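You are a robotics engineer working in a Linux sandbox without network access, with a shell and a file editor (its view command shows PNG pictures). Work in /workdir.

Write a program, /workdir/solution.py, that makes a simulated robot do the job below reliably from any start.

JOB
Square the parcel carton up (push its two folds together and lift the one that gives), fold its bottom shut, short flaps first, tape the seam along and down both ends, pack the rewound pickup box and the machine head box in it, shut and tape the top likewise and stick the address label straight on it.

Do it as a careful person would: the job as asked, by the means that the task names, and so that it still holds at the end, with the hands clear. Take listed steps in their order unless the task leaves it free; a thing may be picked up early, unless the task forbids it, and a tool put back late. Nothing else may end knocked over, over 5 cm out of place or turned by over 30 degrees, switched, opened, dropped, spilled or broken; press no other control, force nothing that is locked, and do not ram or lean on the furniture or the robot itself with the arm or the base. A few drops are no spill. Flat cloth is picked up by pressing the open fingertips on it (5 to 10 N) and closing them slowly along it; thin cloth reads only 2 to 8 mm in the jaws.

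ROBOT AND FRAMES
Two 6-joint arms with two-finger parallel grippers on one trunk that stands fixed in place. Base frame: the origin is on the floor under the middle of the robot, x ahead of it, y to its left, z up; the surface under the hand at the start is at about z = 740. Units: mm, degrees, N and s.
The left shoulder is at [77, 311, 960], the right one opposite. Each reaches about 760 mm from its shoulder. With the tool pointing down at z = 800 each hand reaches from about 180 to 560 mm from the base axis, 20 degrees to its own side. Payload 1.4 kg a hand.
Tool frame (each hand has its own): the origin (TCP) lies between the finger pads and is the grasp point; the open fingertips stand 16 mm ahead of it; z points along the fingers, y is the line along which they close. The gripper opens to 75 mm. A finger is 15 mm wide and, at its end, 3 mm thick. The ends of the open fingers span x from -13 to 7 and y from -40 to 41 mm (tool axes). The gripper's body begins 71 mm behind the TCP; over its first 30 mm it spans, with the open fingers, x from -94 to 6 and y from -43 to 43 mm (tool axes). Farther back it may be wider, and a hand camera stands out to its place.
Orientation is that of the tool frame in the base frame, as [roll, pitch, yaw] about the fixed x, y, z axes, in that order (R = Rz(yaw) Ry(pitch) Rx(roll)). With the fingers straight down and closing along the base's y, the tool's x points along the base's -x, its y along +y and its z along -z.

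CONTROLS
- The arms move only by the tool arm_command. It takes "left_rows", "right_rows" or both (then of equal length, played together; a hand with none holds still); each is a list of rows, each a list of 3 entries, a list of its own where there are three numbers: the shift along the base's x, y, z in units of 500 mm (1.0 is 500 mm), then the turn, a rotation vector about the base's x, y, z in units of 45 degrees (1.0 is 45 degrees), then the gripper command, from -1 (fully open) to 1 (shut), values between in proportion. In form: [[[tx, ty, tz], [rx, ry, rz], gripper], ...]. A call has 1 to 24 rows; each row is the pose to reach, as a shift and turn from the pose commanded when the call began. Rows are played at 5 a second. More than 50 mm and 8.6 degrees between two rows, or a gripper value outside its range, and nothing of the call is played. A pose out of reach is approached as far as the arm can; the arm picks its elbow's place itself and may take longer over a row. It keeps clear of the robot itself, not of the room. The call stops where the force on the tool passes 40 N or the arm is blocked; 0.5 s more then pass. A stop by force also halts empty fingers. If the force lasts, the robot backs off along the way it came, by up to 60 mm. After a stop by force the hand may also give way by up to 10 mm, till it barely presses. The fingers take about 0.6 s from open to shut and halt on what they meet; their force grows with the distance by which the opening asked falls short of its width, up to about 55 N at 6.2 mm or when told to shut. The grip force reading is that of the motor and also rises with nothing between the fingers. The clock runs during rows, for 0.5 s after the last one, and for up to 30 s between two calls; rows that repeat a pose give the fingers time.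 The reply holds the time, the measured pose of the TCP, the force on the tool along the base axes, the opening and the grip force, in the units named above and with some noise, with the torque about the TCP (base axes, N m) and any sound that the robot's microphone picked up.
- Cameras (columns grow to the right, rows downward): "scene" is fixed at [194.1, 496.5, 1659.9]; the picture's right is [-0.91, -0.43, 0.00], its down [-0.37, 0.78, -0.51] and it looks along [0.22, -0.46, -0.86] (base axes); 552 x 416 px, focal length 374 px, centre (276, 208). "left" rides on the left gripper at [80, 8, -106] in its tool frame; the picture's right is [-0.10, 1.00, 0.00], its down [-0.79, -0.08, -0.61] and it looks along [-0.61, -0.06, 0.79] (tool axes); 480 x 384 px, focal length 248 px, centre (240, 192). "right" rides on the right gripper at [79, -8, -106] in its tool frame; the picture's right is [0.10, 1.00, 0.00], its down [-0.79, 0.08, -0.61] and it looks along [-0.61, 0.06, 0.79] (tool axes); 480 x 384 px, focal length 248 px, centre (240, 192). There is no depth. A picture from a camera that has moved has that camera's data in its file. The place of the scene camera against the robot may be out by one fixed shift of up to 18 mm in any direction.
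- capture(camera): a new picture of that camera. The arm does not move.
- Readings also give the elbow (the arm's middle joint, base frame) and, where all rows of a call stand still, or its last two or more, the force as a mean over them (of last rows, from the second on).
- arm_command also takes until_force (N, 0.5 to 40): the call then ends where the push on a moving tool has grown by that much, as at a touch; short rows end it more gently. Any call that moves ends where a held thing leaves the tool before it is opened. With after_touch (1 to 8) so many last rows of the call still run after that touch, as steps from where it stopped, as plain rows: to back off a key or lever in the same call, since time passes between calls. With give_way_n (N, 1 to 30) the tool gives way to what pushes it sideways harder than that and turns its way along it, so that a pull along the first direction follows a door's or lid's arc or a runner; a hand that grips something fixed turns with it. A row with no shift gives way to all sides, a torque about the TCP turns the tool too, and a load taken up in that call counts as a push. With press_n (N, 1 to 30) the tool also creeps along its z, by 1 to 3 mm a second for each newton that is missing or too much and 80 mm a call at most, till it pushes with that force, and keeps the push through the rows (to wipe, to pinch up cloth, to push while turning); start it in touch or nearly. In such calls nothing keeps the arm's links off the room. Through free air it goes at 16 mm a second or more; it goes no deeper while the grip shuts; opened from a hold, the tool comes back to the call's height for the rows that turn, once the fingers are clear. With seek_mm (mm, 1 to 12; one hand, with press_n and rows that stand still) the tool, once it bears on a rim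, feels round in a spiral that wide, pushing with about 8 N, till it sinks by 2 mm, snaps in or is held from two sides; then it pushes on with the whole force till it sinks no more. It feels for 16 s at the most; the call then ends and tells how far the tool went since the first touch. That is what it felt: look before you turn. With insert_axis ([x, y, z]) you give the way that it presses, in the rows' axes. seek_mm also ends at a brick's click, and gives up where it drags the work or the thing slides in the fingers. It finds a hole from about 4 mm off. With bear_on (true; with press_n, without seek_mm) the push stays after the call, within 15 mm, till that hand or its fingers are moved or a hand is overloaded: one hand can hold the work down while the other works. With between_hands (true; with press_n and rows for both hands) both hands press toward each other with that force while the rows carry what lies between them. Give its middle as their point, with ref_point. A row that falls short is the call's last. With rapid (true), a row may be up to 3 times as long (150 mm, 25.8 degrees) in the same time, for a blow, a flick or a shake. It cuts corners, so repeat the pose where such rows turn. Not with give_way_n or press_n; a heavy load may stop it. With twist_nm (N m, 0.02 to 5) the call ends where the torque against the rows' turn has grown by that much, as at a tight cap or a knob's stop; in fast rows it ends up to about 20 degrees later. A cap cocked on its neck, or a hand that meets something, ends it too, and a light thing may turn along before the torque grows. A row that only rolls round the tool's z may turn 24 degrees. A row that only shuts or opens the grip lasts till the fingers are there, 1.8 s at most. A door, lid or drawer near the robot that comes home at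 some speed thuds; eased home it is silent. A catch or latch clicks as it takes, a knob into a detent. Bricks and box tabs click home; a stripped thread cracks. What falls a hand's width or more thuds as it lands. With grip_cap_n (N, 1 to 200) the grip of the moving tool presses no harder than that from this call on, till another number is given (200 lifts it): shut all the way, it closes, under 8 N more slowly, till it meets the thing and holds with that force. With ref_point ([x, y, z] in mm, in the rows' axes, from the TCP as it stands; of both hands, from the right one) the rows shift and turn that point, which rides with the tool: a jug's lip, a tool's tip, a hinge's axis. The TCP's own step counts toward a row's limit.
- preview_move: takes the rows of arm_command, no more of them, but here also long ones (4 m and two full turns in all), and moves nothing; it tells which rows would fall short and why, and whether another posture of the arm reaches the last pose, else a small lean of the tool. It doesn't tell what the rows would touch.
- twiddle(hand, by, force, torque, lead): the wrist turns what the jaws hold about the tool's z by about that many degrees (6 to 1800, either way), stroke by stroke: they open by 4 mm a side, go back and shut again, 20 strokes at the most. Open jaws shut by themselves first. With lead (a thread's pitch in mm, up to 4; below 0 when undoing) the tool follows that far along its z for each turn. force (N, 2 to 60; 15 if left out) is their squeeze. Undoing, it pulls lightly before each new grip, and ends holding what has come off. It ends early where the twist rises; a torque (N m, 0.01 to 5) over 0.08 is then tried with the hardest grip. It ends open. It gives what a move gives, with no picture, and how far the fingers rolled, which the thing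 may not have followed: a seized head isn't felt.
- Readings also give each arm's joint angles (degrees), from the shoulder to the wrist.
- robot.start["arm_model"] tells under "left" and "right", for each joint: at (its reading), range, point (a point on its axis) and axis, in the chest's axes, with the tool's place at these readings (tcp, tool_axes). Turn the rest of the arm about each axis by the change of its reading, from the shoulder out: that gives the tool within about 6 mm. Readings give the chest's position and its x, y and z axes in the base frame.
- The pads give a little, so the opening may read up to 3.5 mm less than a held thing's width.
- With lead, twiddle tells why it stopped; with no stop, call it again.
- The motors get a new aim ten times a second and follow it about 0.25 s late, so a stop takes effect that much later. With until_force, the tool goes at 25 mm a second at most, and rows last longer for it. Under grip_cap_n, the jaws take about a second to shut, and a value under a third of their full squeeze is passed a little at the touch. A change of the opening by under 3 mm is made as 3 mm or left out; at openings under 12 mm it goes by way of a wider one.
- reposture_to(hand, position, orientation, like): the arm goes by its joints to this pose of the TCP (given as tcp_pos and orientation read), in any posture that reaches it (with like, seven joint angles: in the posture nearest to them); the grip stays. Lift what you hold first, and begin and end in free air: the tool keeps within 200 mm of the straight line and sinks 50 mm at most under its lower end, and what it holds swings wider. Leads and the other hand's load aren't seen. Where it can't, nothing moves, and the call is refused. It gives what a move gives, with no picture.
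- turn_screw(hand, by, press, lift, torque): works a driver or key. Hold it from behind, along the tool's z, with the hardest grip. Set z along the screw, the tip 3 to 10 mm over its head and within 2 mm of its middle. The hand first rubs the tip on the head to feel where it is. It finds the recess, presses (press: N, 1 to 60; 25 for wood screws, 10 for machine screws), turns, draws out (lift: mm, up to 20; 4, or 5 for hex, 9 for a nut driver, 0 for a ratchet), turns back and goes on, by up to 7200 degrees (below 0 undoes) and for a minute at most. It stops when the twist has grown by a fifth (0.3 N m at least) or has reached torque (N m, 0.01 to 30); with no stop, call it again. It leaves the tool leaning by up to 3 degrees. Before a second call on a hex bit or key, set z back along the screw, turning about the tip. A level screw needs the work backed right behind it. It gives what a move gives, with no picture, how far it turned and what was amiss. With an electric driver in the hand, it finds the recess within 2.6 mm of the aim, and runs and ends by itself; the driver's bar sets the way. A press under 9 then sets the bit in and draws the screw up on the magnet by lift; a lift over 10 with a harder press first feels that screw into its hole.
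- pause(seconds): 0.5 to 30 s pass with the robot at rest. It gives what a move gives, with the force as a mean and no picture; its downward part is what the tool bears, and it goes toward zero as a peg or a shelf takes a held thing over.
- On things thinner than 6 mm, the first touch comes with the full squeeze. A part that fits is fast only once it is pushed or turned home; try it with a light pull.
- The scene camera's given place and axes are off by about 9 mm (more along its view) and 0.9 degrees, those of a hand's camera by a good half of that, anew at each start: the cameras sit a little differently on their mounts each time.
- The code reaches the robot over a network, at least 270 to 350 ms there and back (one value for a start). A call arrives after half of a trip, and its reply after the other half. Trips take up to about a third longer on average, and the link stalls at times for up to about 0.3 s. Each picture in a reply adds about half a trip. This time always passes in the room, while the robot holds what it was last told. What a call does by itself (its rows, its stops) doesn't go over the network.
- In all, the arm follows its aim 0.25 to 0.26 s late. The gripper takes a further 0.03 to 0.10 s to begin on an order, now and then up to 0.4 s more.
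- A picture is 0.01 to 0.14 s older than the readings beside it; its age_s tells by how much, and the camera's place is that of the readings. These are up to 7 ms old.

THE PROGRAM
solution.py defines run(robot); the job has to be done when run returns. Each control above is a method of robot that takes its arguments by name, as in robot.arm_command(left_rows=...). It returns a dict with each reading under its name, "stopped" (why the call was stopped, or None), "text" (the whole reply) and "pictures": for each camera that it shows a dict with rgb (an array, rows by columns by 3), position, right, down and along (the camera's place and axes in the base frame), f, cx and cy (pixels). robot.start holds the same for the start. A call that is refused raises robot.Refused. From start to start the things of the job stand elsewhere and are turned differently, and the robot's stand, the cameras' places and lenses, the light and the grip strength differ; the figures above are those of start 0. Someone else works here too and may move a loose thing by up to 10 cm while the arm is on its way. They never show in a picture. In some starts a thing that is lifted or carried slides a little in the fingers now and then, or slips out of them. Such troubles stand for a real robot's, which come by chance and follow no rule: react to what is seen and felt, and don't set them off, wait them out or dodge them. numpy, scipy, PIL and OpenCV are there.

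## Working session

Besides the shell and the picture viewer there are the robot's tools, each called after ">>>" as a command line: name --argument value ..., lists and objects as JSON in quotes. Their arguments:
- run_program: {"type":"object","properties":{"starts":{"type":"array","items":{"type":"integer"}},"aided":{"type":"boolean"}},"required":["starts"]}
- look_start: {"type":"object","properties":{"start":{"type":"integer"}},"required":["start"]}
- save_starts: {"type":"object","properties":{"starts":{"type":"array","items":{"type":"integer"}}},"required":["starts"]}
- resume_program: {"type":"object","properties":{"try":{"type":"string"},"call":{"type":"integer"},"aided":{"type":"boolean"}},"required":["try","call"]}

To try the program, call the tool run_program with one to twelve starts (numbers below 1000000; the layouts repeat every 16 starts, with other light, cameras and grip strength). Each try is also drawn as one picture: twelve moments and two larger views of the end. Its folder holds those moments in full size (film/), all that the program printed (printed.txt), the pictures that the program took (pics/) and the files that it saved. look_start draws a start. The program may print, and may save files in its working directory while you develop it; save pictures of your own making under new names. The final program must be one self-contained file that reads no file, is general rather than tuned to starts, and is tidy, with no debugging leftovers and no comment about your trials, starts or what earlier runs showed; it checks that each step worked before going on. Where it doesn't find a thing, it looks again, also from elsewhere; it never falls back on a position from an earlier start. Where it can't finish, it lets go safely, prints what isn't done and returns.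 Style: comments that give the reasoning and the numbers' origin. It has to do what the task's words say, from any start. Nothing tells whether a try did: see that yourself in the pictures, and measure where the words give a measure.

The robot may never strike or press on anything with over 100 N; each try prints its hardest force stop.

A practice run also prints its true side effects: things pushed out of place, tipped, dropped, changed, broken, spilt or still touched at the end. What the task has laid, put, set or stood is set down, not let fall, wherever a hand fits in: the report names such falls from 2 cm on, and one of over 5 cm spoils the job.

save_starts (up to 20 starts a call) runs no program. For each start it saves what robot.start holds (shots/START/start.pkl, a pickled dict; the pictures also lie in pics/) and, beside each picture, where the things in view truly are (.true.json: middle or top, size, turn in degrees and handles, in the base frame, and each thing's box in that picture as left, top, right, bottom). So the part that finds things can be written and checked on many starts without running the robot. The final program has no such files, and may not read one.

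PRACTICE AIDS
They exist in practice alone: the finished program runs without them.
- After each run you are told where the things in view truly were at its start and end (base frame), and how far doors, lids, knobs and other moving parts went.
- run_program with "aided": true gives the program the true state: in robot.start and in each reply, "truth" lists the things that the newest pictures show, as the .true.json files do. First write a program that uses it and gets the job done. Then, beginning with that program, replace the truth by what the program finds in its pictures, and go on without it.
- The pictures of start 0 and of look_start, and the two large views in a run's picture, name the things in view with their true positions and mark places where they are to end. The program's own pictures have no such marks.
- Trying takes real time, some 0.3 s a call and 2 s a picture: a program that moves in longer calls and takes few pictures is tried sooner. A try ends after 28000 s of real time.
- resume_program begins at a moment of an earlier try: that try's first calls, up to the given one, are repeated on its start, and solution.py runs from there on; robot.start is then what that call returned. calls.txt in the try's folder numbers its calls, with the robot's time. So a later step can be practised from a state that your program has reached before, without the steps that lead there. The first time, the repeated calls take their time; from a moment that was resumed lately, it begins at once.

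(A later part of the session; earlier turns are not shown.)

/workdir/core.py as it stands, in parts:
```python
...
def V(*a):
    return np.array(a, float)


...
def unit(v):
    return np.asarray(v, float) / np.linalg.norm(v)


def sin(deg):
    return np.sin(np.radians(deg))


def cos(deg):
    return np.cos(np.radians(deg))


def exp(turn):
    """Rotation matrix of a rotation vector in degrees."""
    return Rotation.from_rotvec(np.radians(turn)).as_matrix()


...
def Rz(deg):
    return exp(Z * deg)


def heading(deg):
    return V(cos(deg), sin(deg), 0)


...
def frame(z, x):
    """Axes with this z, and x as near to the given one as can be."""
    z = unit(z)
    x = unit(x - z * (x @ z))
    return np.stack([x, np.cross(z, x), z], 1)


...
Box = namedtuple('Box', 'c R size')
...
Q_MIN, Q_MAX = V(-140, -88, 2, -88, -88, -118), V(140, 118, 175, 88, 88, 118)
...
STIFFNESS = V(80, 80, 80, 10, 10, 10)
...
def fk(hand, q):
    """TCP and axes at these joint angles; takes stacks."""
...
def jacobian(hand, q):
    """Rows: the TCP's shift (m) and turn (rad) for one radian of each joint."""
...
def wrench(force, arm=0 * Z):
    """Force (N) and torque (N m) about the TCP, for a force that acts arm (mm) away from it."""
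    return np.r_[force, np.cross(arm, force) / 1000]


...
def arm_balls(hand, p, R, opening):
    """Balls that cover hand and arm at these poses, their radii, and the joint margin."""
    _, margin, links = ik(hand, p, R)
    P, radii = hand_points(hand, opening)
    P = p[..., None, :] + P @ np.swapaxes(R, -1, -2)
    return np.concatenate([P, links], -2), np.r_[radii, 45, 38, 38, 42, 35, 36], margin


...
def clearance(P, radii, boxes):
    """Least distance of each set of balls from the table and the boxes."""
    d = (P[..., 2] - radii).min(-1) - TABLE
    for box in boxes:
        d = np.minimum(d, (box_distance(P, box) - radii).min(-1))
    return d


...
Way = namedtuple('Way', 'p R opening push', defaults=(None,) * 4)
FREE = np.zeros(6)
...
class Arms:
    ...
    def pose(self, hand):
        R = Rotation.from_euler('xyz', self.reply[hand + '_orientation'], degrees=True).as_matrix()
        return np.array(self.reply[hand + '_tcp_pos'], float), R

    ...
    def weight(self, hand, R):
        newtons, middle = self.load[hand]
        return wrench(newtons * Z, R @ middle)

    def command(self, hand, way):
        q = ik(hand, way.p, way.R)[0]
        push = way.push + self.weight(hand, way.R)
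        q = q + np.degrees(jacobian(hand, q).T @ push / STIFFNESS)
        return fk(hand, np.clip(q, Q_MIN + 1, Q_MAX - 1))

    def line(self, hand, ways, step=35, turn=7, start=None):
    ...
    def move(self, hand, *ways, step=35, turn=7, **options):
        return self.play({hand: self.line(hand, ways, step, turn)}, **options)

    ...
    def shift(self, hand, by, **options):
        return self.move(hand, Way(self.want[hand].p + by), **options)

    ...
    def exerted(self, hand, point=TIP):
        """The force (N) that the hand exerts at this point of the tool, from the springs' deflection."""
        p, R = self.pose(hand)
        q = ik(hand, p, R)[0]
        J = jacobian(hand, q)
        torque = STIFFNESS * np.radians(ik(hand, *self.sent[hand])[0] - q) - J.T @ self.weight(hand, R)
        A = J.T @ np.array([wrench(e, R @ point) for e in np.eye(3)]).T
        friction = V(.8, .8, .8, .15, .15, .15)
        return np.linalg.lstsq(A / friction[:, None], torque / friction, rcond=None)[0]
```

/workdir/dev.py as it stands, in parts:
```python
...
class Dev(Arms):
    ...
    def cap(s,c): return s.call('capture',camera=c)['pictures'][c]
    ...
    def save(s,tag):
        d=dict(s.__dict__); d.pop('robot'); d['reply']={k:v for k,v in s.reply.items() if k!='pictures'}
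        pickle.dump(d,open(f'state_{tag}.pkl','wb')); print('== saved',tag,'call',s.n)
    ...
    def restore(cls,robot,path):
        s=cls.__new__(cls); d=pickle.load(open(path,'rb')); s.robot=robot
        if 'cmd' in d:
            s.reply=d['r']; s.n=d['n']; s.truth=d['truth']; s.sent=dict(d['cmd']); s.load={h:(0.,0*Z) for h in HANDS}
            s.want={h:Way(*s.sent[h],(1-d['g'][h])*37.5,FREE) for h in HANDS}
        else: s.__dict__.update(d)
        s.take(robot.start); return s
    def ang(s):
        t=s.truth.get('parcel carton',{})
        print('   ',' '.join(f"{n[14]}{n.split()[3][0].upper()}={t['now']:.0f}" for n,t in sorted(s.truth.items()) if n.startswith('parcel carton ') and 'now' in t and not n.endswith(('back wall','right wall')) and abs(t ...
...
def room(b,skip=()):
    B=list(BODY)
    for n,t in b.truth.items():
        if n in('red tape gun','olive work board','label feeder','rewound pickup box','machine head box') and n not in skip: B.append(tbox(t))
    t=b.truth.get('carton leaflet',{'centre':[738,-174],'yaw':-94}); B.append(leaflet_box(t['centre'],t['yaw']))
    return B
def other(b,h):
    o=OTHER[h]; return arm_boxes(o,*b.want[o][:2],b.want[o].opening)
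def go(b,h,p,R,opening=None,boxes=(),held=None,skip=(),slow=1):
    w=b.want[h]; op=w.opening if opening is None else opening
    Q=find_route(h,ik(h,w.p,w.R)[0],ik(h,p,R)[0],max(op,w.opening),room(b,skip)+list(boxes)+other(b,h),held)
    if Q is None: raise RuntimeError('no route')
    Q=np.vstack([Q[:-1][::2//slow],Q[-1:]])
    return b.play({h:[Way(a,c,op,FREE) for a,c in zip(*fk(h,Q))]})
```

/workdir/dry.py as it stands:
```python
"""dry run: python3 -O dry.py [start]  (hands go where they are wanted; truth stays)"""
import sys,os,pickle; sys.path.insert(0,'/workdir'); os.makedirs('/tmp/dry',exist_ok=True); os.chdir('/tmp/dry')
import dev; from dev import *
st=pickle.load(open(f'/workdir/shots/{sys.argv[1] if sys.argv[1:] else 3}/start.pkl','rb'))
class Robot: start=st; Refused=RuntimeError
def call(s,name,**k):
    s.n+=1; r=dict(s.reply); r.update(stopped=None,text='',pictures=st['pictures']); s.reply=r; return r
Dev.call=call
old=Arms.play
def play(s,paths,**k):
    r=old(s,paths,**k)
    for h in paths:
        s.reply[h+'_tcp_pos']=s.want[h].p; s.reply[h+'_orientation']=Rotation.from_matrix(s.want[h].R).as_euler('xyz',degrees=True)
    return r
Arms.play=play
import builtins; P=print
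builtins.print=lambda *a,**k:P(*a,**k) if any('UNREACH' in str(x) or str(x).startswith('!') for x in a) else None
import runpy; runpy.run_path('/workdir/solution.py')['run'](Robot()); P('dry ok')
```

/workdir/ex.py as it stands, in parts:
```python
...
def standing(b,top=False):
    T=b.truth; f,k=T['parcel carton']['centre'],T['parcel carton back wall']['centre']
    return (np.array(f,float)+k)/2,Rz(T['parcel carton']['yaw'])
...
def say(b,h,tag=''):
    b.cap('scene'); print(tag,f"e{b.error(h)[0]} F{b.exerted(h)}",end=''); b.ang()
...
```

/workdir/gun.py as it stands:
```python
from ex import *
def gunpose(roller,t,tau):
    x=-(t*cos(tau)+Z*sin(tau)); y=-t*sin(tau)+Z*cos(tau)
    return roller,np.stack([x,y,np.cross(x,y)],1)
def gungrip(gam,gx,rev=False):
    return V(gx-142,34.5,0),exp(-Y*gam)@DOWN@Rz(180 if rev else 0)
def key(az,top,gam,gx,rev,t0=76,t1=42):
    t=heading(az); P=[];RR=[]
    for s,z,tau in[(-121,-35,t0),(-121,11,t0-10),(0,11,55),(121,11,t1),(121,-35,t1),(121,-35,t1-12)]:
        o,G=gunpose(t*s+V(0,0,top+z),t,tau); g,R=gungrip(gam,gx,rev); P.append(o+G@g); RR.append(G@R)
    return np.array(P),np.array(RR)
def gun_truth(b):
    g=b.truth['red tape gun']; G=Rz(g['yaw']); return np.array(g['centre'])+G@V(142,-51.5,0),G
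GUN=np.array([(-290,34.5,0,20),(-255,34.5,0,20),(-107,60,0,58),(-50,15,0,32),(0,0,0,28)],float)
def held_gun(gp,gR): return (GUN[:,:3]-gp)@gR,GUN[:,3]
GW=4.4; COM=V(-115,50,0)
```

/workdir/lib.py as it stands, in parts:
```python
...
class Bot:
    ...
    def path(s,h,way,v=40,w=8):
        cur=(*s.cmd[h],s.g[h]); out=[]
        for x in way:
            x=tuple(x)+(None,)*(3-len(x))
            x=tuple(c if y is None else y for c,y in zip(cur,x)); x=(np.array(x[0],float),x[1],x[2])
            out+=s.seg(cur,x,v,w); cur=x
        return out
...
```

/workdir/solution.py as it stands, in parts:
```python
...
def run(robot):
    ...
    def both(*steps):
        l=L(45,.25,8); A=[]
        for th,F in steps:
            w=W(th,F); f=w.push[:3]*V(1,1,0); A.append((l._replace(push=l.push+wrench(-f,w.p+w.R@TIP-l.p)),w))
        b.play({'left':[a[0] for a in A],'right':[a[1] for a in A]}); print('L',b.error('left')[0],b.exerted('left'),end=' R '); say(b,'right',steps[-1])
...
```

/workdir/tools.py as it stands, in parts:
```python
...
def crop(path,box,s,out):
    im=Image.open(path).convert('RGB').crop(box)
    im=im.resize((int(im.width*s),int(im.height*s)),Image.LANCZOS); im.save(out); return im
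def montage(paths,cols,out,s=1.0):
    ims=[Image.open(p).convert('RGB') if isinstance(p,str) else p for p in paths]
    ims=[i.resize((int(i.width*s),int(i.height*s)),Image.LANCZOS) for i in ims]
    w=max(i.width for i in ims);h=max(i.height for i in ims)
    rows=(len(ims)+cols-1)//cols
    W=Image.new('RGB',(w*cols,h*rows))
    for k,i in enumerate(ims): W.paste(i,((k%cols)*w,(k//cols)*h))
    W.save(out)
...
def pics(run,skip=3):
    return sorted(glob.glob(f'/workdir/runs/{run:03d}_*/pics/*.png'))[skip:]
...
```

>>> resume_program --try "044_start3" --call 124 --aided true

```text
start 3: the program crashed; ended at 278 s after 5 calls; force stops 0; side effects: parcel back bottom is still touched; parcel front bottom is still touched; picture: runs/046_start3/film.png
truly, at the start (base frame, mm): parcel carton middle [375.0, -42.0, 742.0], turned -99.0 degrees; rewound pickup box middle [441.0, 300.0, 772.0], turned 10.0 degrees; parcel carton inside top [331.0, -35.0, 818.0], turned -99.0 degrees; machine head box middle [458.0, 211.0, 769.0], turned 10.0 degrees; address label middle [602.0, 283.0, 827.0], turned -80.0 degrees; parcel carton front bottom flap middle [288.0, -28.0, 742.0], turned to 0.0 degrees (shut 90.0, open 0.0); parcel carton left bottom flap middle [297.0, 6.0, 748.0], turned to 0.0 degrees (shut 90.0, open 0.0); parcel carton left wall middle [381.0, -7.0, 748.0], turned to 2.0 degrees (shut 90.0, open 0.0); parcel carton back bottom flap middle [264.0, -176.0, 751.0], turned to 0.0 degrees (shut 90.0, open 0.0); parcel carton back wall middle [352.0, -190.0, 751.0], turned to 178.0 degrees (shut 90.0, open 0.0); parcel carton front top flap middle [463.0, -56.0, 742.0], turned to 0.0 degrees (shut 90.0, open 0.0); parcel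 carton left top flap middle [465.0, -20.0, 748.0], turned to 0.0 degrees (shut 90.0, open 0.0); parcel carton back top flap middle [439.0, -204.0, 751.0], turned to 0.0 degrees (shut 90.0, open 0.0); olive work board middle [536.0, 271.0, 746.0], turned -80.0 degrees; label feeder middle [628.0, 288.0, 789.0], turned -80.0 degrees; red tape gun middle [434.0, -450.0, 769.0], turned -22.0 degrees
truly, at the end (base frame, mm): parcel carton middle [323.0, -193.0, 868.0], turned -89.0 degrees; rewound pickup box middle [441.0, 300.0, 772.0], turned 10.0 degrees; parcel carton inside top [397.0, -190.0, 916.0], turned -89.0 degrees; machine head box middle [458.0, 211.0, 769.0], turned 10.0 degrees; address label middle [602.0, 283.0, 827.0], turned -80.0 degrees; parcel carton front bottom flap middle [320.0, -192.0, 956.0], turned to 3.0 degrees (shut 90.0, open 0.0); parcel carton left bottom flap middle [394.0, -119.0, 921.0], turned to 84.0 degrees (shut 90.0, open 0.0); parcel carton back bottom flap middle [446.0, -195.0, 952.0], turned to 43.5 degrees (shut 90.0, open 0.0); parcel carton left wall middle [397.0, -82.0, 870.0], turned to 87.6 degrees (shut 90.0, open 0.0); parcel carton back wall middle [476.0, -195.0, 875.0], turned to 92.4 degrees (shut 90.0, open 0.0); parcel carton right bottom flap middle [400.0, -267.0, 920.0], turned to 88.5 degrees (shut 90.0, open 0.0); parcel carton left top flap middle [401.0, -83.0, 785.0], turned to 0.6 degrees (shut 90.0, open 0.0); parcel carton right wall middle [402.0, -306.0, 873.0], turned to 87.6 degrees (shut 90.0, open 0.0); parcel carton back top flap middle [480.0, -196.0, 787.0], turned to 1.0 degrees (shut 90.0, open 0.0); parcel carton front top flap middle [327.0, -194.0, 779.0], turned to -0.4 degrees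 (shut 90.0, open 0.0); carton leaflet middle [738.0, -174.0, 873.0], turned -94.0 degrees
truly, parts that move: parcel carton front bottom flap turns from 90 (shut) to 0 (open) degrees: 0 at the start, -1.3 to 3.1 on the way, 3 at the end; parcel carton left bottom flap turns from 90 (shut) to 0 (open) degrees: 0 at the start, 0 to 96 on the way, 84 at the end; parcel carton left wall turns from 90 (shut) to 0 (open) degrees: 2 at the start, 2 to 87.6 on the way, 87.6 at the end; parcel carton back bottom flap turns from 90 (shut) to 0 (open) degrees: 0 at the start, -2.5 to 44.7 on the way, 43.5 at the end; parcel carton back wall turns from 90 (shut) to 0 (open) degrees: 178 at the start, 92.4 to 178 on the way, 92.4 at the end; parcel carton front top flap turns from 90 (shut) to 0 (open) degrees: 0 at the start, -0.8 to 0.5 on the way, -0.4 at the end; parcel carton left top flap turns from 90 (shut) to 0 (open) degrees: 0 at the start, 0 to 0.6 on the way, 0.6 at the end; parcel carton back top flap turns from 90 (shut) to 0 (open) degrees: 0 at the start, 0 to 1.2 on the way, 1 at the end
  #128 NOTE stopped in row 6 (left hand): the arm was blocked; the commanded pose is now the measured one ['stops so far: 1', 'stopped in row 6 (left hand): the arm was blocked; the commanded pose is now the measured one']
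Traceback (most recent call last):
  File "solution.py", line 21, in run
    both((-15,0),(-8,0),(-2,0),(3,1.5),(8,3))
    ~~~~^^^^^^^^^^^^^^^^^^^^^^^^^^^^^^^^^^^^^
  File "solution.py", line 20, in both
    b.play({'left':[a[0] for a in A],'right':[a[1] for a in A]}); print('L',b.error('left')[0],b.exerted('left'),end=' R '); say(b,'right',steps[-1])
    ~~~~~~^^^^^^^^^^^^^^^^^^^^^^^^^^^^^^^^^^^^^^^^^^^^^^^^^^^^^^
  File "/workdir/dev.py", line 22, in play
    if r and s.strict: raise RuntimeError(r)
                       ^^^^^^^^^^^^^^^^^^^^^
RuntimeError: stopped in row 6 (left hand): the arm was blocked; the commanded pose is now the measured one
```

```bash
cd /workdir; python3 - <<'E'
s=open('core.py').read()
s=s.replace("""        push = way.push + self.weight(hand, way.R)
        q = q + np.degrees(jacobian(hand, q).T @ push / STIFFNESS)
        return fk(hand, np.clip(q, Q_MIN + 1, Q_MAX - 1))
""","""        J = jacobian(hand, q)
        bend = J.T @ (way.push + self.weight(hand, way.R)) / STIFFNESS
        # The robot calls an arm blocked once its command lies some 75 mm from it.
        bend *= .06 / max(.06, np.linalg.norm(J[:3] @ bend))
        return fk(hand, np.clip(q + np.degrees(bend), Q_MIN + 1, Q_MAX - 1))
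""")
open('core.py','w').write(s)
E
sed -i 's/l=L(45,.25,8)/l=L(45,.25,3)/' solution.py; python3 -O dry.py | tail -1
```

```text
dry ok
```

>>> resume_program --try "044_start3" --call 124 --aided true

```text
start 3: the program ran to its end; ended at 350 s after 49 calls; force stops 0; side effects: parcel back bottom is still touched; parcel front bottom is still touched; tape gun is still touched; picture: runs/047_start3/film.png
truly, at the start (base frame, mm): parcel carton middle [375.0, -42.0, 742.0], turned -99.0 degrees; rewound pickup box middle [441.0, 300.0, 772.0], turned 10.0 degrees; parcel carton inside top [331.0, -35.0, 818.0], turned -99.0 degrees; machine head box middle [458.0, 211.0, 769.0], turned 10.0 degrees; address label middle [602.0, 283.0, 827.0], turned -80.0 degrees; parcel carton front bottom flap middle [288.0, -28.0, 742.0], turned to 0.0 degrees (shut 90.0, open 0.0); parcel carton left bottom flap middle [297.0, 6.0, 748.0], turned to 0.0 degrees (shut 90.0, open 0.0); parcel carton left wall middle [381.0, -7.0, 748.0], turned to 2.0 degrees (shut 90.0, open 0.0); parcel carton back bottom flap middle [264.0, -176.0, 751.0], turned to 0.0 degrees (shut 90.0, open 0.0); parcel carton back wall middle [352.0, -190.0, 751.0], turned to 178.0 degrees (shut 90.0, open 0.0); parcel carton front top flap middle [463.0, -56.0, 742.0], turned to 0.0 degrees (shut 90.0, open 0.0); parcel carton left top flap middle [465.0, -20.0, 748.0], turned to 0.0 degrees (shut 90.0, open 0.0); parcel carton back top flap middle [439.0, -204.0, 751.0], turned to 0.0 degrees (shut 90.0, open 0.0); olive work board middle [536.0, 271.0, 746.0], turned -80.0 degrees; label feeder middle [628.0, 288.0, 789.0], turned -80.0 degrees; red tape gun middle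 [434.0, -450.0, 769.0], turned -22.0 degrees
truly, at the end (base frame, mm): parcel carton middle [306.0, -193.0, 866.0], turned -89.0 degrees; rewound pickup box middle [441.0, 300.0, 772.0], turned 10.0 degrees; parcel carton inside top [383.0, -193.0, 911.0], turned -89.0 degrees; machine head box middle [458.0, 211.0, 769.0], turned 10.0 degrees; address label middle [602.0, 283.0, 827.0], turned -80.0 degrees; parcel carton left bottom flap middle [382.0, -120.0, 913.0], turned to 90.0 degrees (shut 90.0, open 0.0); parcel carton back bottom flap middle [422.0, -194.0, 917.0], turned to 90.3 degrees (shut 90.0, open 0.0); parcel carton left wall middle [382.0, -82.0, 866.0], turned to 89.1 degrees (shut 90.0, open 0.0); red tape gun middle [365.0, -454.0, 884.0], turned 48.0 degrees; parcel carton front bottom flap middle [345.0, -193.0, 917.0], turned to 89.4 degrees (shut 90.0, open 0.0); parcel carton back wall middle [460.0, -194.0, 866.0], turned to 90.9 degrees (shut 90.0, open 0.0); parcel carton right bottom flap middle [384.0, -267.0, 913.0], turned to 90.0 degrees (shut 90.0, open 0.0); parcel carton left top flap middle [382.0, -82.0, 781.0], turned to 0.6 degrees (shut 90.0, open 0.0); parcel carton right wall middle [384.0, -305.0, 866.0], turned to 89.1 degrees (shut 90.0, open 0.0); parcel carton front top flap middle [309.0, -193.0, 778.0], turned to 4.5 degrees (shut 90.0, open 0.0); polishing cloth middle [447.0, -730.0, 758.0], its own corners [[380.0, -666.0, 741.0], [352.0, -746.0, 763.0], [502.0, -726.0, 741.0], [471.0, -624.0, 741.0]], 25% lying open
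truly, parts that move: parcel carton front bottom flap turns from 90 (shut) to 0 (open) degrees: 0 at the start, -1.3 to 90.3 on the way, 89.4 at the end; parcel carton left bottom flap turns from 90 (shut) to 0 (open) degrees: 0 at the start, 0 to 96 on the way, 90 at the end; parcel carton left wall turns from 90 (shut) to 0 (open) degrees: 2 at the start, 2 to 89.5 on the way, 89.1 at the end; parcel carton back bottom flap turns from 90 (shut) to 0 (open) degrees: 0 at the start, -2.5 to 90.3 on the way, 90.3 at the end; parcel carton back wall turns from 90 (shut) to 0 (open) degrees: 178 at the start, 90.5 to 178 on the way, 90.9 at the end; parcel carton front top flap turns from 90 (shut) to 0 (open) degrees: 0 at the start, 0 to 5.8 on the way, 4.5 at the end; parcel carton left top flap turns from 90 (shut) to 0 (open) degrees: 0 at the start, 0 to 0.6 on the way, 0.6 at the end; parcel carton back top flap turns from 90 (shut) to 0 (open) degrees: 0 at the start, -4.5 to 1.2 on the way, -3.3 at the end
L [-0.7 -1.7  4. ] [-2.9 -1.2 -3.1] R (8, 3) e[ 1.7 -1.2 -0.3] F[0.7 0.1 0.8]    bB=45 fB=6 lB=84 lW=88 rB=88 [313, -190, 866] -89.0 90
L [-1.5 -2.   4.2] [-4.2 -1.7 -3.2] R (18, 4.5) e[ 0.8 -1.4  0.4] F[ 3.4  0.8 -1.3]    bB=46 fB=14 lB=85 lW=88 rB=88 [313, -191, 866] -89.0 90
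L [-1.1 -1.6  4.2] [-3.8 -1.6 -3.3] R (30, 4.5) e[ 1.  -2.8  1.1] F[ 3.5  0.8 -2.5]    bB=46 fB=25 lB=86 lW=89 rB=88 [313, -192, 866] -89.0 90
L [-0.5 -1.   3.9] [-3.  -1.5 -3.5] R (45, 4.5) e[ 2.7 -3.4  0.9] F[ 2.1  1.1 -2.8]    bB=46 fB=40 lB=86 lW=89 rB=87 [313, -193, 866] -90.0 90
L [ 0.3 -0.7  3.8] [-1.5 -1.1 -3.4] R (68, 5) e[ 3.2 -3.5  2. ] F[ 1.3  0.9 -4.9]    bB=46 fB=62 lB=88 lW=90 rB=88 [313, -193, 866] -90.0 90
L [1.4 0.3 4. ] [ 1.  -1.2 -3.7] R (90, 10) e[ 3.1 -2.2 -3.3] F[-1.6  0.4 -7.3]    bB=46 fB=90 lB=90 lW=89 rB=90 [313, -193, 866] -90.0 90
== saved near call 139
let go e[ 0.3 -1.7 -1.3] F[-0.9  1.3  0.9]    bB=25 fB=90 lB=90 lW=89 rB=90 [312, -193, 866] -90.0 90
90 e[22.  -5.9 29.7] F[-1.5 -1.2 -8.7]    bB=60 fB=90 lB=90 lW=89 rB=90 [311, -193, 866] -90.0 90
== saved both call 148
straddle e[ 8.  -3.2  9.2] F[-0.8 -0.  -8.5]    bB=90 bT=-4 fB=90 fT=6 lB=90 lW=89 rB=90 [305, -193, 866] -90.0 90
alone e[ 8.4 -3.   9.4] F[-0.8 -0.1 -8.6]    bB=90 bT=-4 fB=90 fT=5 lB=90 lW=89 rB=90 [306, -193, 866] -90.0 90
== saved shut call 154
{'name': 'red tape gun', 'centre': [361.0, -453.0, 769.0], 'size': [307.0, 125.0, 58.0], 'yaw': 48.0, 'tilt': 0, 'foot_top_z': [740.0, 798.0], 'handles': [[312.0, -534.0, 769.0]]}
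[-52.8  37.9 112.8  33.2  19.6  78.5]
[-196.4   34.    -2.9] [-197.    34.5    0. ]
gun e[ 2.5  0.9 -2.3] F[-1.  -0.6  1.6]    bB=90 bT=-3 fB=89 fT=4 lB=90 lW=89 rB=90 [306, -193, 866] -89.0 90
{'name': 'red tape gun', 'centre': [365.0, -454.0, 884.0], 'size': [307.0, 125.0, 58.0], 'yaw': 48.0, 'tilt': 2, 'foot_top_z': [852.0, 915.0], 'handles': [[315.0, -535.0, 885.0]]}
== saved gun call 173
```

```bash
cd /workdir
cp solution.py v/sol047.py
cat >> gun.py <<'E'
def gunway(b,c,t,top,s,z,tau,F=0*Z,u=0):
    o,G=gunpose(V(c[0],c[1],top+z)+t*s+np.cross(Z,t)*u,t,tau); p=o+G@b.gp
    return Way(p,G@b.gR,0,wrench(F,o-p))
def gunsay(b,c,t,top,tag='',cams=('scene','left')):
    p,R=b.pose('right'); G=R@b.gR.T; o=p-G@b.gp; d=o-V(c[0],c[1],top)
    for k in cams: b.cap(k)
    print(tag,'roller s,u,z',V(d@t,d@np.cross(Z,t),d[2]),'tau',round(np.degrees(np.arcsin(-G[2,0]))),'F',b.exerted('right',-b.gp@b.gR),end=''); b.ang()
    for n,x in b.truth.items():
        if 'tape' in n and 'gun' not in n: print(x)
E
cat > solution.py <<'E'
import sys; sys.path.insert(0,'/workdir')
from gun import *
def run(robot):
    b=Dev.restore(robot,'/workdir/runs/047_start3/state_gun.pkl'); b.verbose=False; h='right'
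    c,C=standing(b); t=-C[:,0]; top=919; CB=[Box(c-Z*37,C,(230,160,180))]
    W=lambda *a,**k:gunway(b,c,t,top,*a,**k); S=lambda tag:gunsay(b,c,t,top,tag)
    w=W(-155,-45,80); go(b,h,w.p,w.R,0,CB,held_gun(b.gp,b.gR),skip=['red tape gun']); S('near'); b.save('wall')
    b.move(h,W(-125,-45,80),W(-124,-45,80,t*3),step=6); S('touch')
    b.move(h,W(-124,-25,80,t*3),W(-124,-5,80,t*3),step=6); S('up')
    b.move(h,*[W(-113-11*cos(a),11*sin(a),80-a/9,t*3*cos(a)-Z*4*sin(a)) for a in (30,60,90)],W(-95,11,65,-Z*5),step=6); S('corner'); b.save('corner')
    b.move(h,W(-40,11,62,-Z*5),step=8); S('top'); b.save('top')
E
python3 -O dry.py
```

```text
dry ok
```

>>> resume_program --try "047_start3" --call 173 --aided true

```text
start 3: the program ran to its end; ended at 377 s after 16 calls; force stops 0; side effects: parcel back bottom is still touched; parcel front bottom is still touched; tape gun is still touched; picture: runs/048_start3/film.png
truly, at the start (base frame, mm): parcel carton middle [375.0, -42.0, 742.0], turned -99.0 degrees; rewound pickup box middle [441.0, 300.0, 772.0], turned 10.0 degrees; parcel carton inside top [331.0, -35.0, 818.0], turned -99.0 degrees; machine head box middle [458.0, 211.0, 769.0], turned 10.0 degrees; address label middle [602.0, 283.0, 827.0], turned -80.0 degrees; parcel carton front bottom flap middle [288.0, -28.0, 742.0], turned to 0.0 degrees (shut 90.0, open 0.0); parcel carton left bottom flap middle [297.0, 6.0, 748.0], turned to 0.0 degrees (shut 90.0, open 0.0); parcel carton left wall middle [381.0, -7.0, 748.0], turned to 2.0 degrees (shut 90.0, open 0.0); parcel carton back bottom flap middle [264.0, -176.0, 751.0], turned to 0.0 degrees (shut 90.0, open 0.0); parcel carton back wall middle [352.0, -190.0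, 751.0], turned to 178.0 degrees (shut 90.0, open 0.0); parcel carton front top flap middle [463.0, -56.0, 742.0], turned to 0.0 degrees (shut 90.0, open 0.0); parcel carton left top flap middle [465.0, -20.0, 748.0], turned to 0.0 degrees (shut 90.0, open 0.0); parcel carton back top flap middle [439.0, -204.0, 751.0], turned to 0.0 degrees (shut 90.0, open 0.0); olive work board middle [536.0, 271.0, 746.0], turned -80.0 degrees; label feeder middle [628.0, 288.0, 789.0], turned -80.0 degrees; red tape gun middle [434.0, -450.0, 769.0], turned -22.0 degrees
truly, at the end (base frame, mm): parcel carton middle [306.0, -190.0, 866.0], turned -90.0 degrees; rewound pickup box middle [441.0, 300.0, 772.0], turned 10.0 degrees; machine head box middle [458.0, 211.0, 769.0], turned 10.0 degrees; address label middle [602.0, 283.0, 827.0], turned -80.0 degrees; parcel carton left bottom flap middle [383.0, -118.0, 913.0], turned to 90.0 degrees (shut 90.0, open 0.0); parcel carton back bottom flap middle [421.0, -193.0, 917.0], turned to 90.3 degrees (shut 90.0, open 0.0); parcel carton left wall middle [384.0, -80.0, 866.0], turned to 89.1 degrees (shut 90.0, open 0.0); red tape gun middle [363.0, -255.0, 1069.0], turned -95.0 degrees; parcel carton front bottom flap middle [344.0, -191.0, 917.0], turned to 89.3 degrees (shut 90.0, open 0.0); parcel carton back wall middle [460.0, -194.0, 866.0], turned to 90.9 degrees (shut 90.0, open 0.0); parcel carton left top flap middle [384.0, -81.0, 781.0], turned to 0.5 degrees (shut 90.0, open 0.0); parcel carton front top flap middle [308.0, -191.0, 778.0], turned to 2.9 degrees (shut 90.0, open 0.0); carton leaflet middle [738.0, -174.0, 873.0], turned -94.0 degrees
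truly, parts that move: parcel carton front bottom flap turns from 90 (shut) to 0 (open) degrees: 0 at the start, -1.3 to 90.3 on the way, 89.3 at the end; parcel carton left bottom flap turns from 90 (shut) to 0 (open) degrees: 0 at the start, 0 to 96 on the way, 90 at the end; parcel carton left wall turns from 90 (shut) to 0 (open) degrees: 2 at the start, 2 to 89.5 on the way, 89.1 at the end; parcel carton back bottom flap turns from 90 (shut) to 0 (open) degrees: 0 at the start, -2.5 to 90.3 on the way, 90.3 at the end; parcel carton back wall turns from 90 (shut) to 0 (open) degrees: 178 at the start, 90.5 to 178 on the way, 90.9 at the end; parcel carton front top flap turns from 90 (shut) to 0 (open) degrees: 0 at the start, 0 to 5.8 on the way, 2.9 at the end; parcel carton left top flap turns from 90 (shut) to 0 (open) degrees: 0 at the start, 0 to 0.6 on the way, 0.5 at the end; parcel carton back top flap turns from 90 (shut) to 0 (open) degrees: 0 at the start, -4.5 to 1.2 on the way, -3.2 at the end
near roller s,u,z [-158.    -1.2  -44.5] tau 80 F [-0.4  0.2  0.4]    bB=90 bT=-3 fB=89 fT=4 lB=90 lW=89 rB=90 [306, -193, 866] -89.0 90
== saved wall call 177
touch roller s,u,z [-121.8   -4.2  -45.7] tau 80 F [-2.3  2.9  2.4]    bB=90 bT=-3 fB=89 fT=4 lB=90 lW=89 rB=90 [306, -193, 866] -89.0 90
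up roller s,u,z [-121.8   -0.5   -7.9] tau 80 F [-1.7  3.   1.8]    bB=90 bT=-3 fB=89 fT=4 lB=90 lW=89 rB=90 [306, -193, 866] -89.0 90
corner roller s,u,z [-123.5   32.7  -12.8] tau 59 F [-1.3  3.2  1.2]    bB=90 bT=-3 fB=89 fT=4 lB=90 lW=89 rB=90 [306, -193, 866] -89.0 90
== saved corner call 186
top roller s,u,z [-108.5   35.6   10.2] tau 50 F [-0.5  5.3 -2.3]    bB=90 bT=-3 fB=89 fT=3 lB=90 lW=89 rB=90 [306, -190, 866] -90.0 90
== saved top call 189
```

```bash
cd /workdir; python3 -c "
from tools import *
f=pics(48,0); print([x.split('/')[-1] for x in f])
S=[x for x in f if 'scene' in x][-5:]; L=[x for x in f if 'left' in x][-5:]
montage([crop(S[i],(240,110,500,330),1.7,'v/x.png') for i in (2,3,4)]+[crop(L[i],(110,100,370,320),1.7,'v/x.png') for i in (2,3,4)],3,'v/a.png')"
```

```text
['221_right.png', '225_scene.png', '226_left.png', '228_scene.png', '229_left.png', '231_scene.png', '232_left.png', '234_scene.png', '235_left.png', '237_scene.png', '238_left.png']
```

View /workdir/v/a.png

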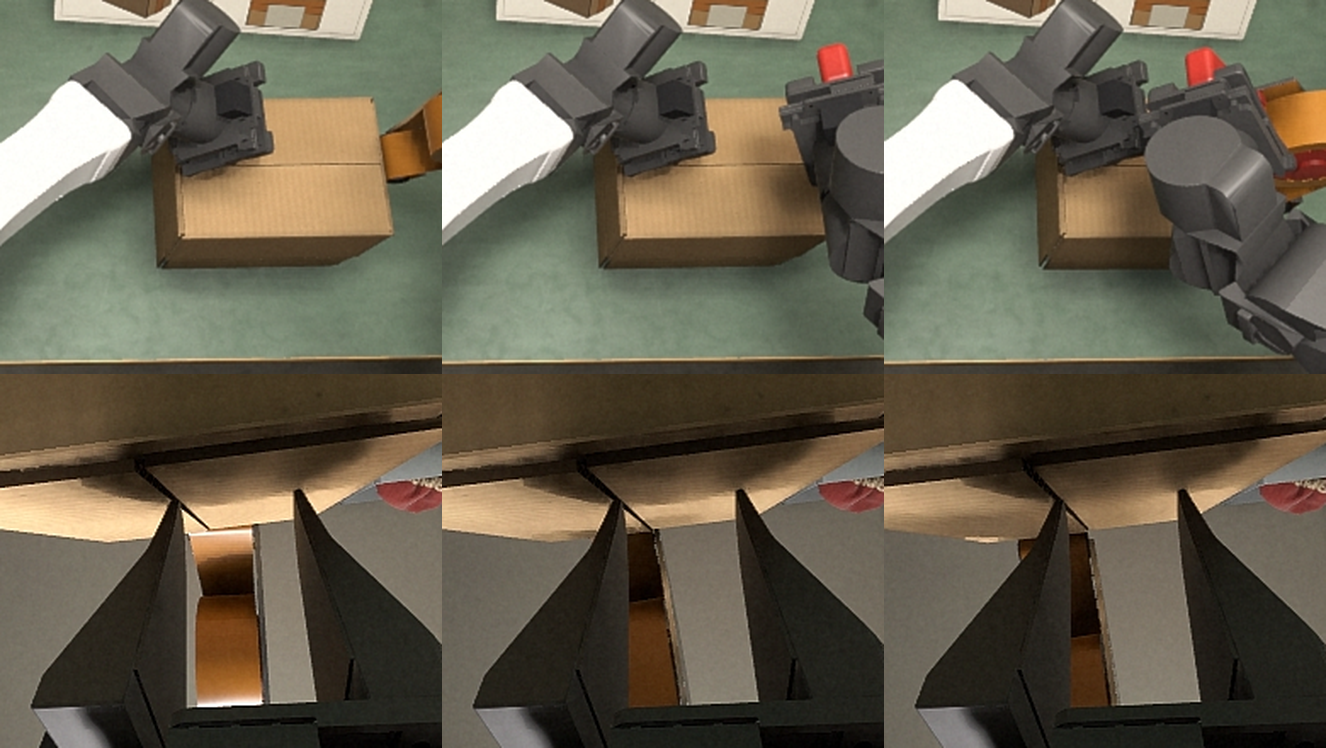

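```bash
cd /workdir; ls runs/048_start3/film; python3 -c "
from PIL import Image
im=Image.open('runs/048_start3/film.png'); print(im.size); w,h=im.size; im.crop((0,int(h*.55),w,h)).save('v/a.png')"
```

```text
00_251s.png
01_266s.png
02_280s.png
03_299s.png
04_319s.png
05_341s.png
06_361s.png
07_364s.png
08_368s.png
09_373s.png
10_376s.png
11_377s.png
(1280, 1000)
```

View /workdir/v/a.png

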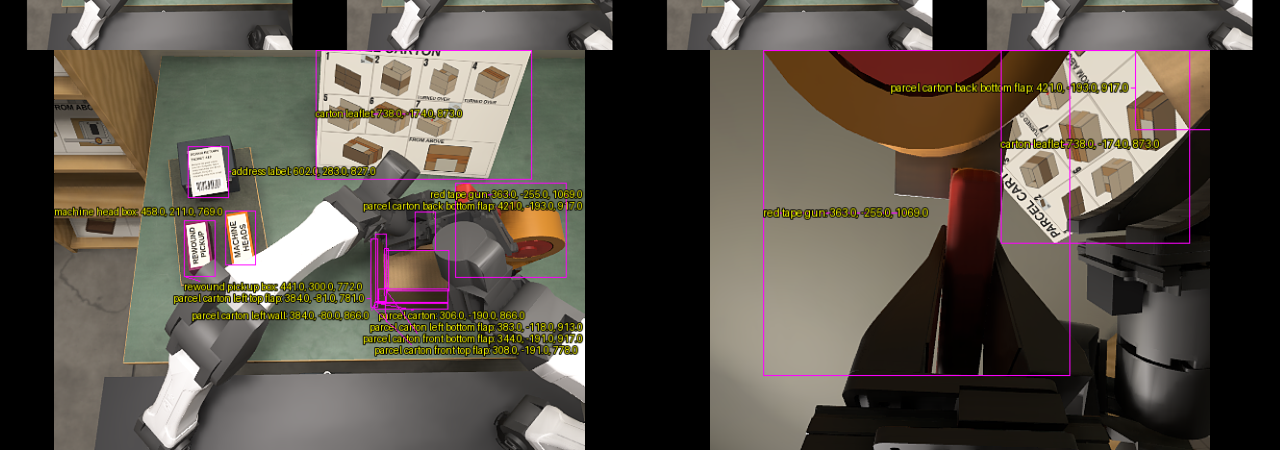

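```bash
cd /workdir; cat > solution.py <<'E'
import sys; sys.path.insert(0,'/workdir')
from gun import *
def run(robot):
    b=Dev.restore(robot,'/workdir/runs/048_start3/state_top.pkl'); b.verbose=False; h='right'
    c,C=standing(b); t=-C[:,0]; top=919
    W=lambda *a,**k:gunway(b,c,t,top,*a,**k); S=lambda tag:gunsay(b,c,t,top,tag)
    b.move(h,W(-105,15,70,0*Z),step=8); S('slack')
    b.move(h,W(-105,40,75,0*Z),step=8); S('40')
    b.move(h,W(-105,70,80,0*Z),step=8); S('70')
    b.move(h,W(-105,100,85,0*Z),step=8); S('100')
    b.move(h,W(-200,60,85,0*Z),step=10); S('away')
E
python3 -O dry.py
```

```text
dry ok
```

>>> resume_program --try "048_start3" --call 189 --aided true

```text
start 3: the program ran to its end; ended at 395 s after 15 calls; force stops 0; side effects: parcel back bottom is still touched; parcel front bottom is still touched; tape gun is still touched; picture: runs/049_start3/film.png
truly, at the start (base frame, mm): parcel carton middle [375.0, -42.0, 742.0], turned -99.0 degrees; rewound pickup box middle [441.0, 300.0, 772.0], turned 10.0 degrees; parcel carton inside top [331.0, -35.0, 818.0], turned -99.0 degrees; machine head box middle [458.0, 211.0, 769.0], turned 10.0 degrees; address label middle [602.0, 283.0, 827.0], turned -80.0 degrees; parcel carton front bottom flap middle [288.0, -28.0, 742.0], turned to 0.0 degrees (shut 90.0, open 0.0); parcel carton left bottom flap middle [297.0, 6.0, 748.0], turned to 0.0 degrees (shut 90.0, open 0.0); parcel carton left wall middle [381.0, -7.0, 748.0], turned to 2.0 degrees (shut 90.0, open 0.0); parcel carton back bottom flap middle [264.0, -176.0, 751.0], turned to 0.0 degrees (shut 90.0, open 0.0); parcel carton back wall middle [352.0, -190.0, 751.0], turned to 178.0 degrees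 (shut 90.0, open 0.0); parcel carton front top flap middle [463.0, -56.0, 742.0], turned to 0.0 degrees (shut 90.0, open 0.0); parcel carton left top flap middle [465.0, -20.0, 748.0], turned to 0.0 degrees (shut 90.0, open 0.0); parcel carton back top flap middle [439.0, -204.0, 751.0], turned to 0.0 degrees (shut 90.0, open 0.0); olive work board middle [536.0, 271.0, 746.0], turned -80.0 degrees; label feeder middle [628.0, 288.0, 789.0], turned -80.0 degrees; red tape gun middle [434.0, -450.0, 769.0], turned -22.0 degrees
truly, at the end (base frame, mm): parcel carton middle [306.0, -190.0, 866.0], turned -90.0 degrees; rewound pickup box middle [441.0, 300.0, 772.0], turned 10.0 degrees; parcel carton inside top [383.0, -191.0, 911.0], turned -90.0 degrees; machine head box middle [458.0, 211.0, 769.0], turned 10.0 degrees; address label middle [602.0, 283.0, 827.0], turned -80.0 degrees; parcel carton left bottom flap middle [383.0, -118.0, 913.0], turned to 90.0 degrees (shut 90.0, open 0.0); parcel carton back bottom flap middle [421.0, -193.0, 917.0], turned to 90.3 degrees (shut 90.0, open 0.0); parcel carton left wall middle [384.0, -80.0, 866.0], turned to 89.1 degrees (shut 90.0, open 0.0); red tape gun middle [381.0, -432.0, 1127.0], turned -54.0 degrees; parcel carton front bottom flap middle [344.0, -191.0, 918.0], turned to 89.3 degrees (shut 90.0, open 0.0); parcel carton back wall middle [460.0, -194.0, 866.0], turned to 90.9 degrees (shut 90.0, open 0.0); parcel carton right bottom flap middle [383.0, -266.0, 913.0], turned to 90.0 degrees (shut 90.0, open 0.0); parcel carton left top flap middle [384.0, -81.0, 781.0], turned to 0.5 degrees (shut 90.0, open 0.0); parcel carton front top flap middle [308.0, -191.0, 778.0], turned to 2.9 degrees (shut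 90.0, open 0.0); carton leaflet middle [738.0, -174.0, 873.0], turned -94.0 degrees
truly, parts that move: parcel carton front bottom flap turns from 90 (shut) to 0 (open) degrees: 0 at the start, 0 to 89.4 on the way, 89.3 at the end; parcel carton left bottom flap turns from 90 (shut) to 0 (open) degrees: 0 at the start, 0 to 90 on the way, 90 at the end; parcel carton left wall turns from 90 (shut) to 0 (open) degrees: 2 at the start, 2 to 89.1 on the way, 89.1 at the end; parcel carton back bottom flap turns from 90 (shut) to 0 (open) degrees: 0 at the start, 0 to 90.3 on the way, 90.3 at the end; parcel carton back wall turns from 90 (shut) to 0 (open) degrees: 178 at the start, 90.9 to 178 on the way, 90.9 at the end; parcel carton front top flap turns from 90 (shut) to 0 (open) degrees: 0 at the start, 0 to 4.5 on the way, 2.9 at the end; parcel carton left top flap turns from 90 (shut) to 0 (open) degrees: 0 at the start, 0 to 0.6 on the way, 0.5 at the end; parcel carton back top flap turns from 90 (shut) to 0 (open) degrees: 0 at the start, 0 to 0 on the way, 0 at the end
  #190 NOTE None ['heard: rip']
slack roller s,u,z [-104.    -3.9   15.3] tau 70 F [-1.6  0.5  1.3]    bB=90 bT=-3 fB=89 fT=3 lB=90 lW=89 rB=90 [306, -190, 866] -90.0 90
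40 roller s,u,z [-105.3   -3.9   38.4] tau 75 F [-2.4  0.7  2.2]    bB=90 bT=-3 fB=89 fT=3 lB=90 lW=89 rB=90 [306, -190, 866] -90.0 90
70 roller s,u,z [-104.3   -2.8   70.5] tau 80 F [-1.   0.3  0.6]    bB=90 bT=-3 fB=89 fT=3 lB=90 lW=89 rB=90 [306, -190, 866] -90.0 90
  #199 NOTE None ['heard: snap']
100 roller s,u,z [-105.    -2.8   98.5] tau 84 F [-1.5  0.3  1.4]    bB=90 bT=-3 fB=89 fT=3 lB=90 lW=89 rB=90 [306, -190, 866] -90.0 90
away roller s,u,z [-199.1   -1.3   60. ] tau 85 F [-0.5  0.1  0.4]    bB=90 bT=-3 fB=89 fT=3 lB=90 lW=89 rB=90 [306, -190, 866] -90.0 90
```

```bash
cd /workdir; python3 -c "
from tools import *
f=pics(49,0)
S=[x for x in f if 'scene' in x][-5:]; L=[x for x in f if 'left' in x][-5:]
montage([crop(S[i],(290,110,550,330),1.7,'v/x.png') for i in (1,3,4)]+[crop(L[i],(110,100,370,320),1.7,'v/x.png') for i in (1,3,4)],3,'v/a.png')"
```

```text
(no output)
```

View /workdir/v/a.png

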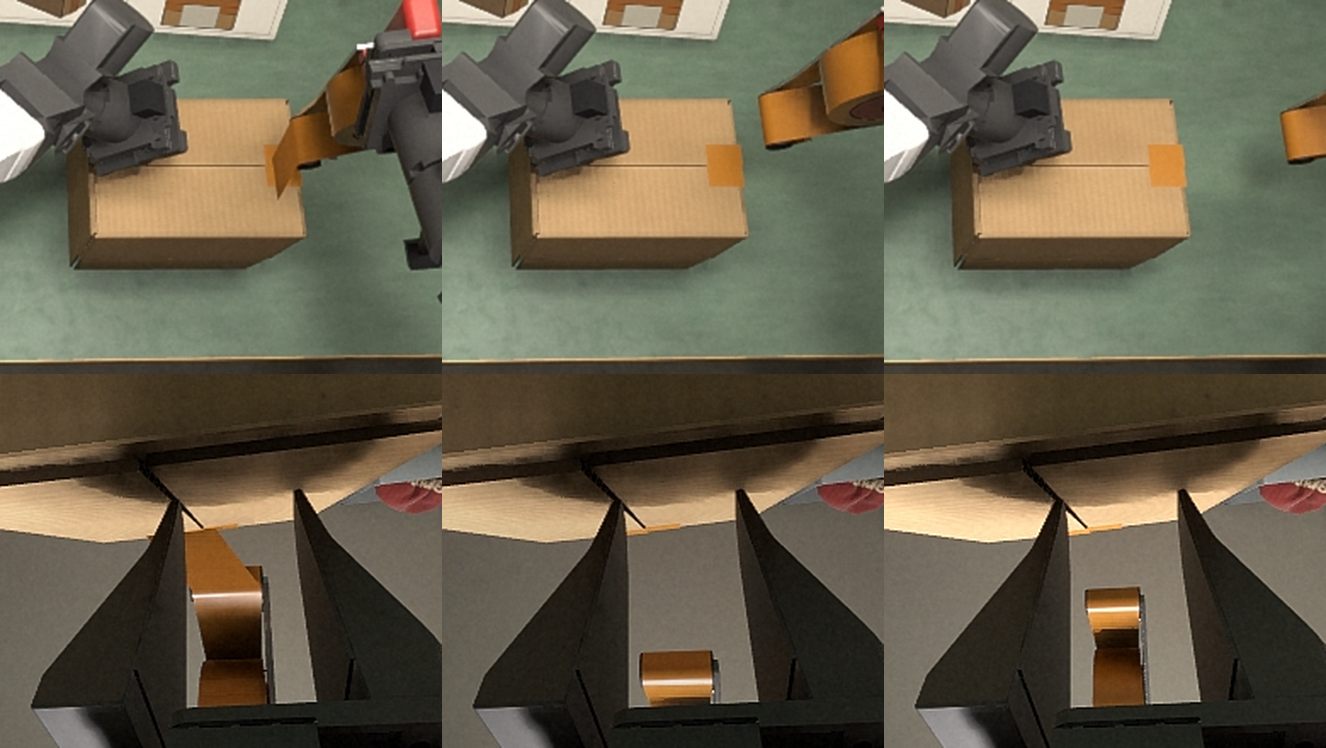

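```bash
cd /workdir
cat >> dev.py <<'E'
def cam_in_tool(h):
    s=1 if h=='left' else -1
    return V(80,8*s,-106),frame(V(-.61,-.06*s,.79),V(-.1*s,1,0))
def view(b,h,target,dirs,dists,boxes=(),held=None,up=18,opening=75):
    """best reachable pose that shows the target, looking along one of dirs"""
    o,K=cam_in_tool(h); K=K@exp(X*up); P=[];RR=[];pen=[]
    for i,d in enumerate(dirs):
        for j,r in enumerate(dists):
            for roll in range(0,360,15):
                R=frame(d,V(.3,.5,.8))@Rz(roll)@K.T; P.append(target-unit(d)*r-R@o); RR.append(R); pen.append(2*i+2*j)
    P,RR=np.array(P),np.array(RR); Q,r,m=arm_balls(h,P,RR,opening)
    if held is not None: Q=np.concatenate([Q,P[:,None]+held[0]@np.swapaxes(RR,1,2)],1); r=np.r_[r,held[1]]
    d=clearance(Q,r,room(b,['red tape gun']*(held is not None))+list(boxes)+other(b,h))
    sc=np.minimum(np.minimum(m*2,d),40)-np.array(pen); i=sc.argmax(); print('view',h,m[i].round(),d[i].round()); return P[i],RR[i]
def dirv(az,el): return heading(az)*cos(el)-Z*sin(el)
E
cat > solution.py <<'E'
import sys; sys.path.insert(0,'/workdir')
from gun import *
def run(robot):
    b=Dev.restore(robot,'/workdir/runs/048_start3/state_top.pkl'); b.verbose=False; h='right'
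    c,C=standing(b); t=-C[:,0]; top=919; CB=[Box(c-Z*37,C,(230,160,180))]
    W=lambda *a,**k:gunway(b,c,t,top,*a,**k); S=lambda tag,cams=('scene','left'):gunsay(b,c,t,top,tag,cams)
    b.move(h,W(-105,15,70,0*Z),step=8); b.move(h,W(-105,120,85,0*Z),W(-200,80,85),step=20)
    b.move('left',Way(push=FREE)); b.shift('left',V(0,20,50)); say(b,'left','released')
    p,R=view(b,'left',V(c[0],c[1],top),[dirv(a,e) for e in(35,25) for a in(-160,-150,-135)],[300,260],CB); go(b,'left',p,R,75,CB)
    b.move(h,W(-60,40,60)); S('above'); b.save('free')
    for F in 0,1,2:
        s=-60+F*35
        b.move(h,W(s,13,60,-Z*F),W(s+25,13,60,-Z*F+t*F*.5),step=6); S(F)
    b.move(h,W(60,13,50,-Z*4+t*2),step=6); S('4 N'); b.save('laid')
    for tau in 40,32,24:
        b.move(h,W(60,13,tau,-Z*4),turn=3); S(tau)
    b.move(h,W(60,50,45,0*Z),step=10); S('up')
E
python3 -O dry.py
```

```text
  UNREACHABLE left 30 31 [-40.  59.  14.  96. -39. 117.] -8.0
dry ok
```

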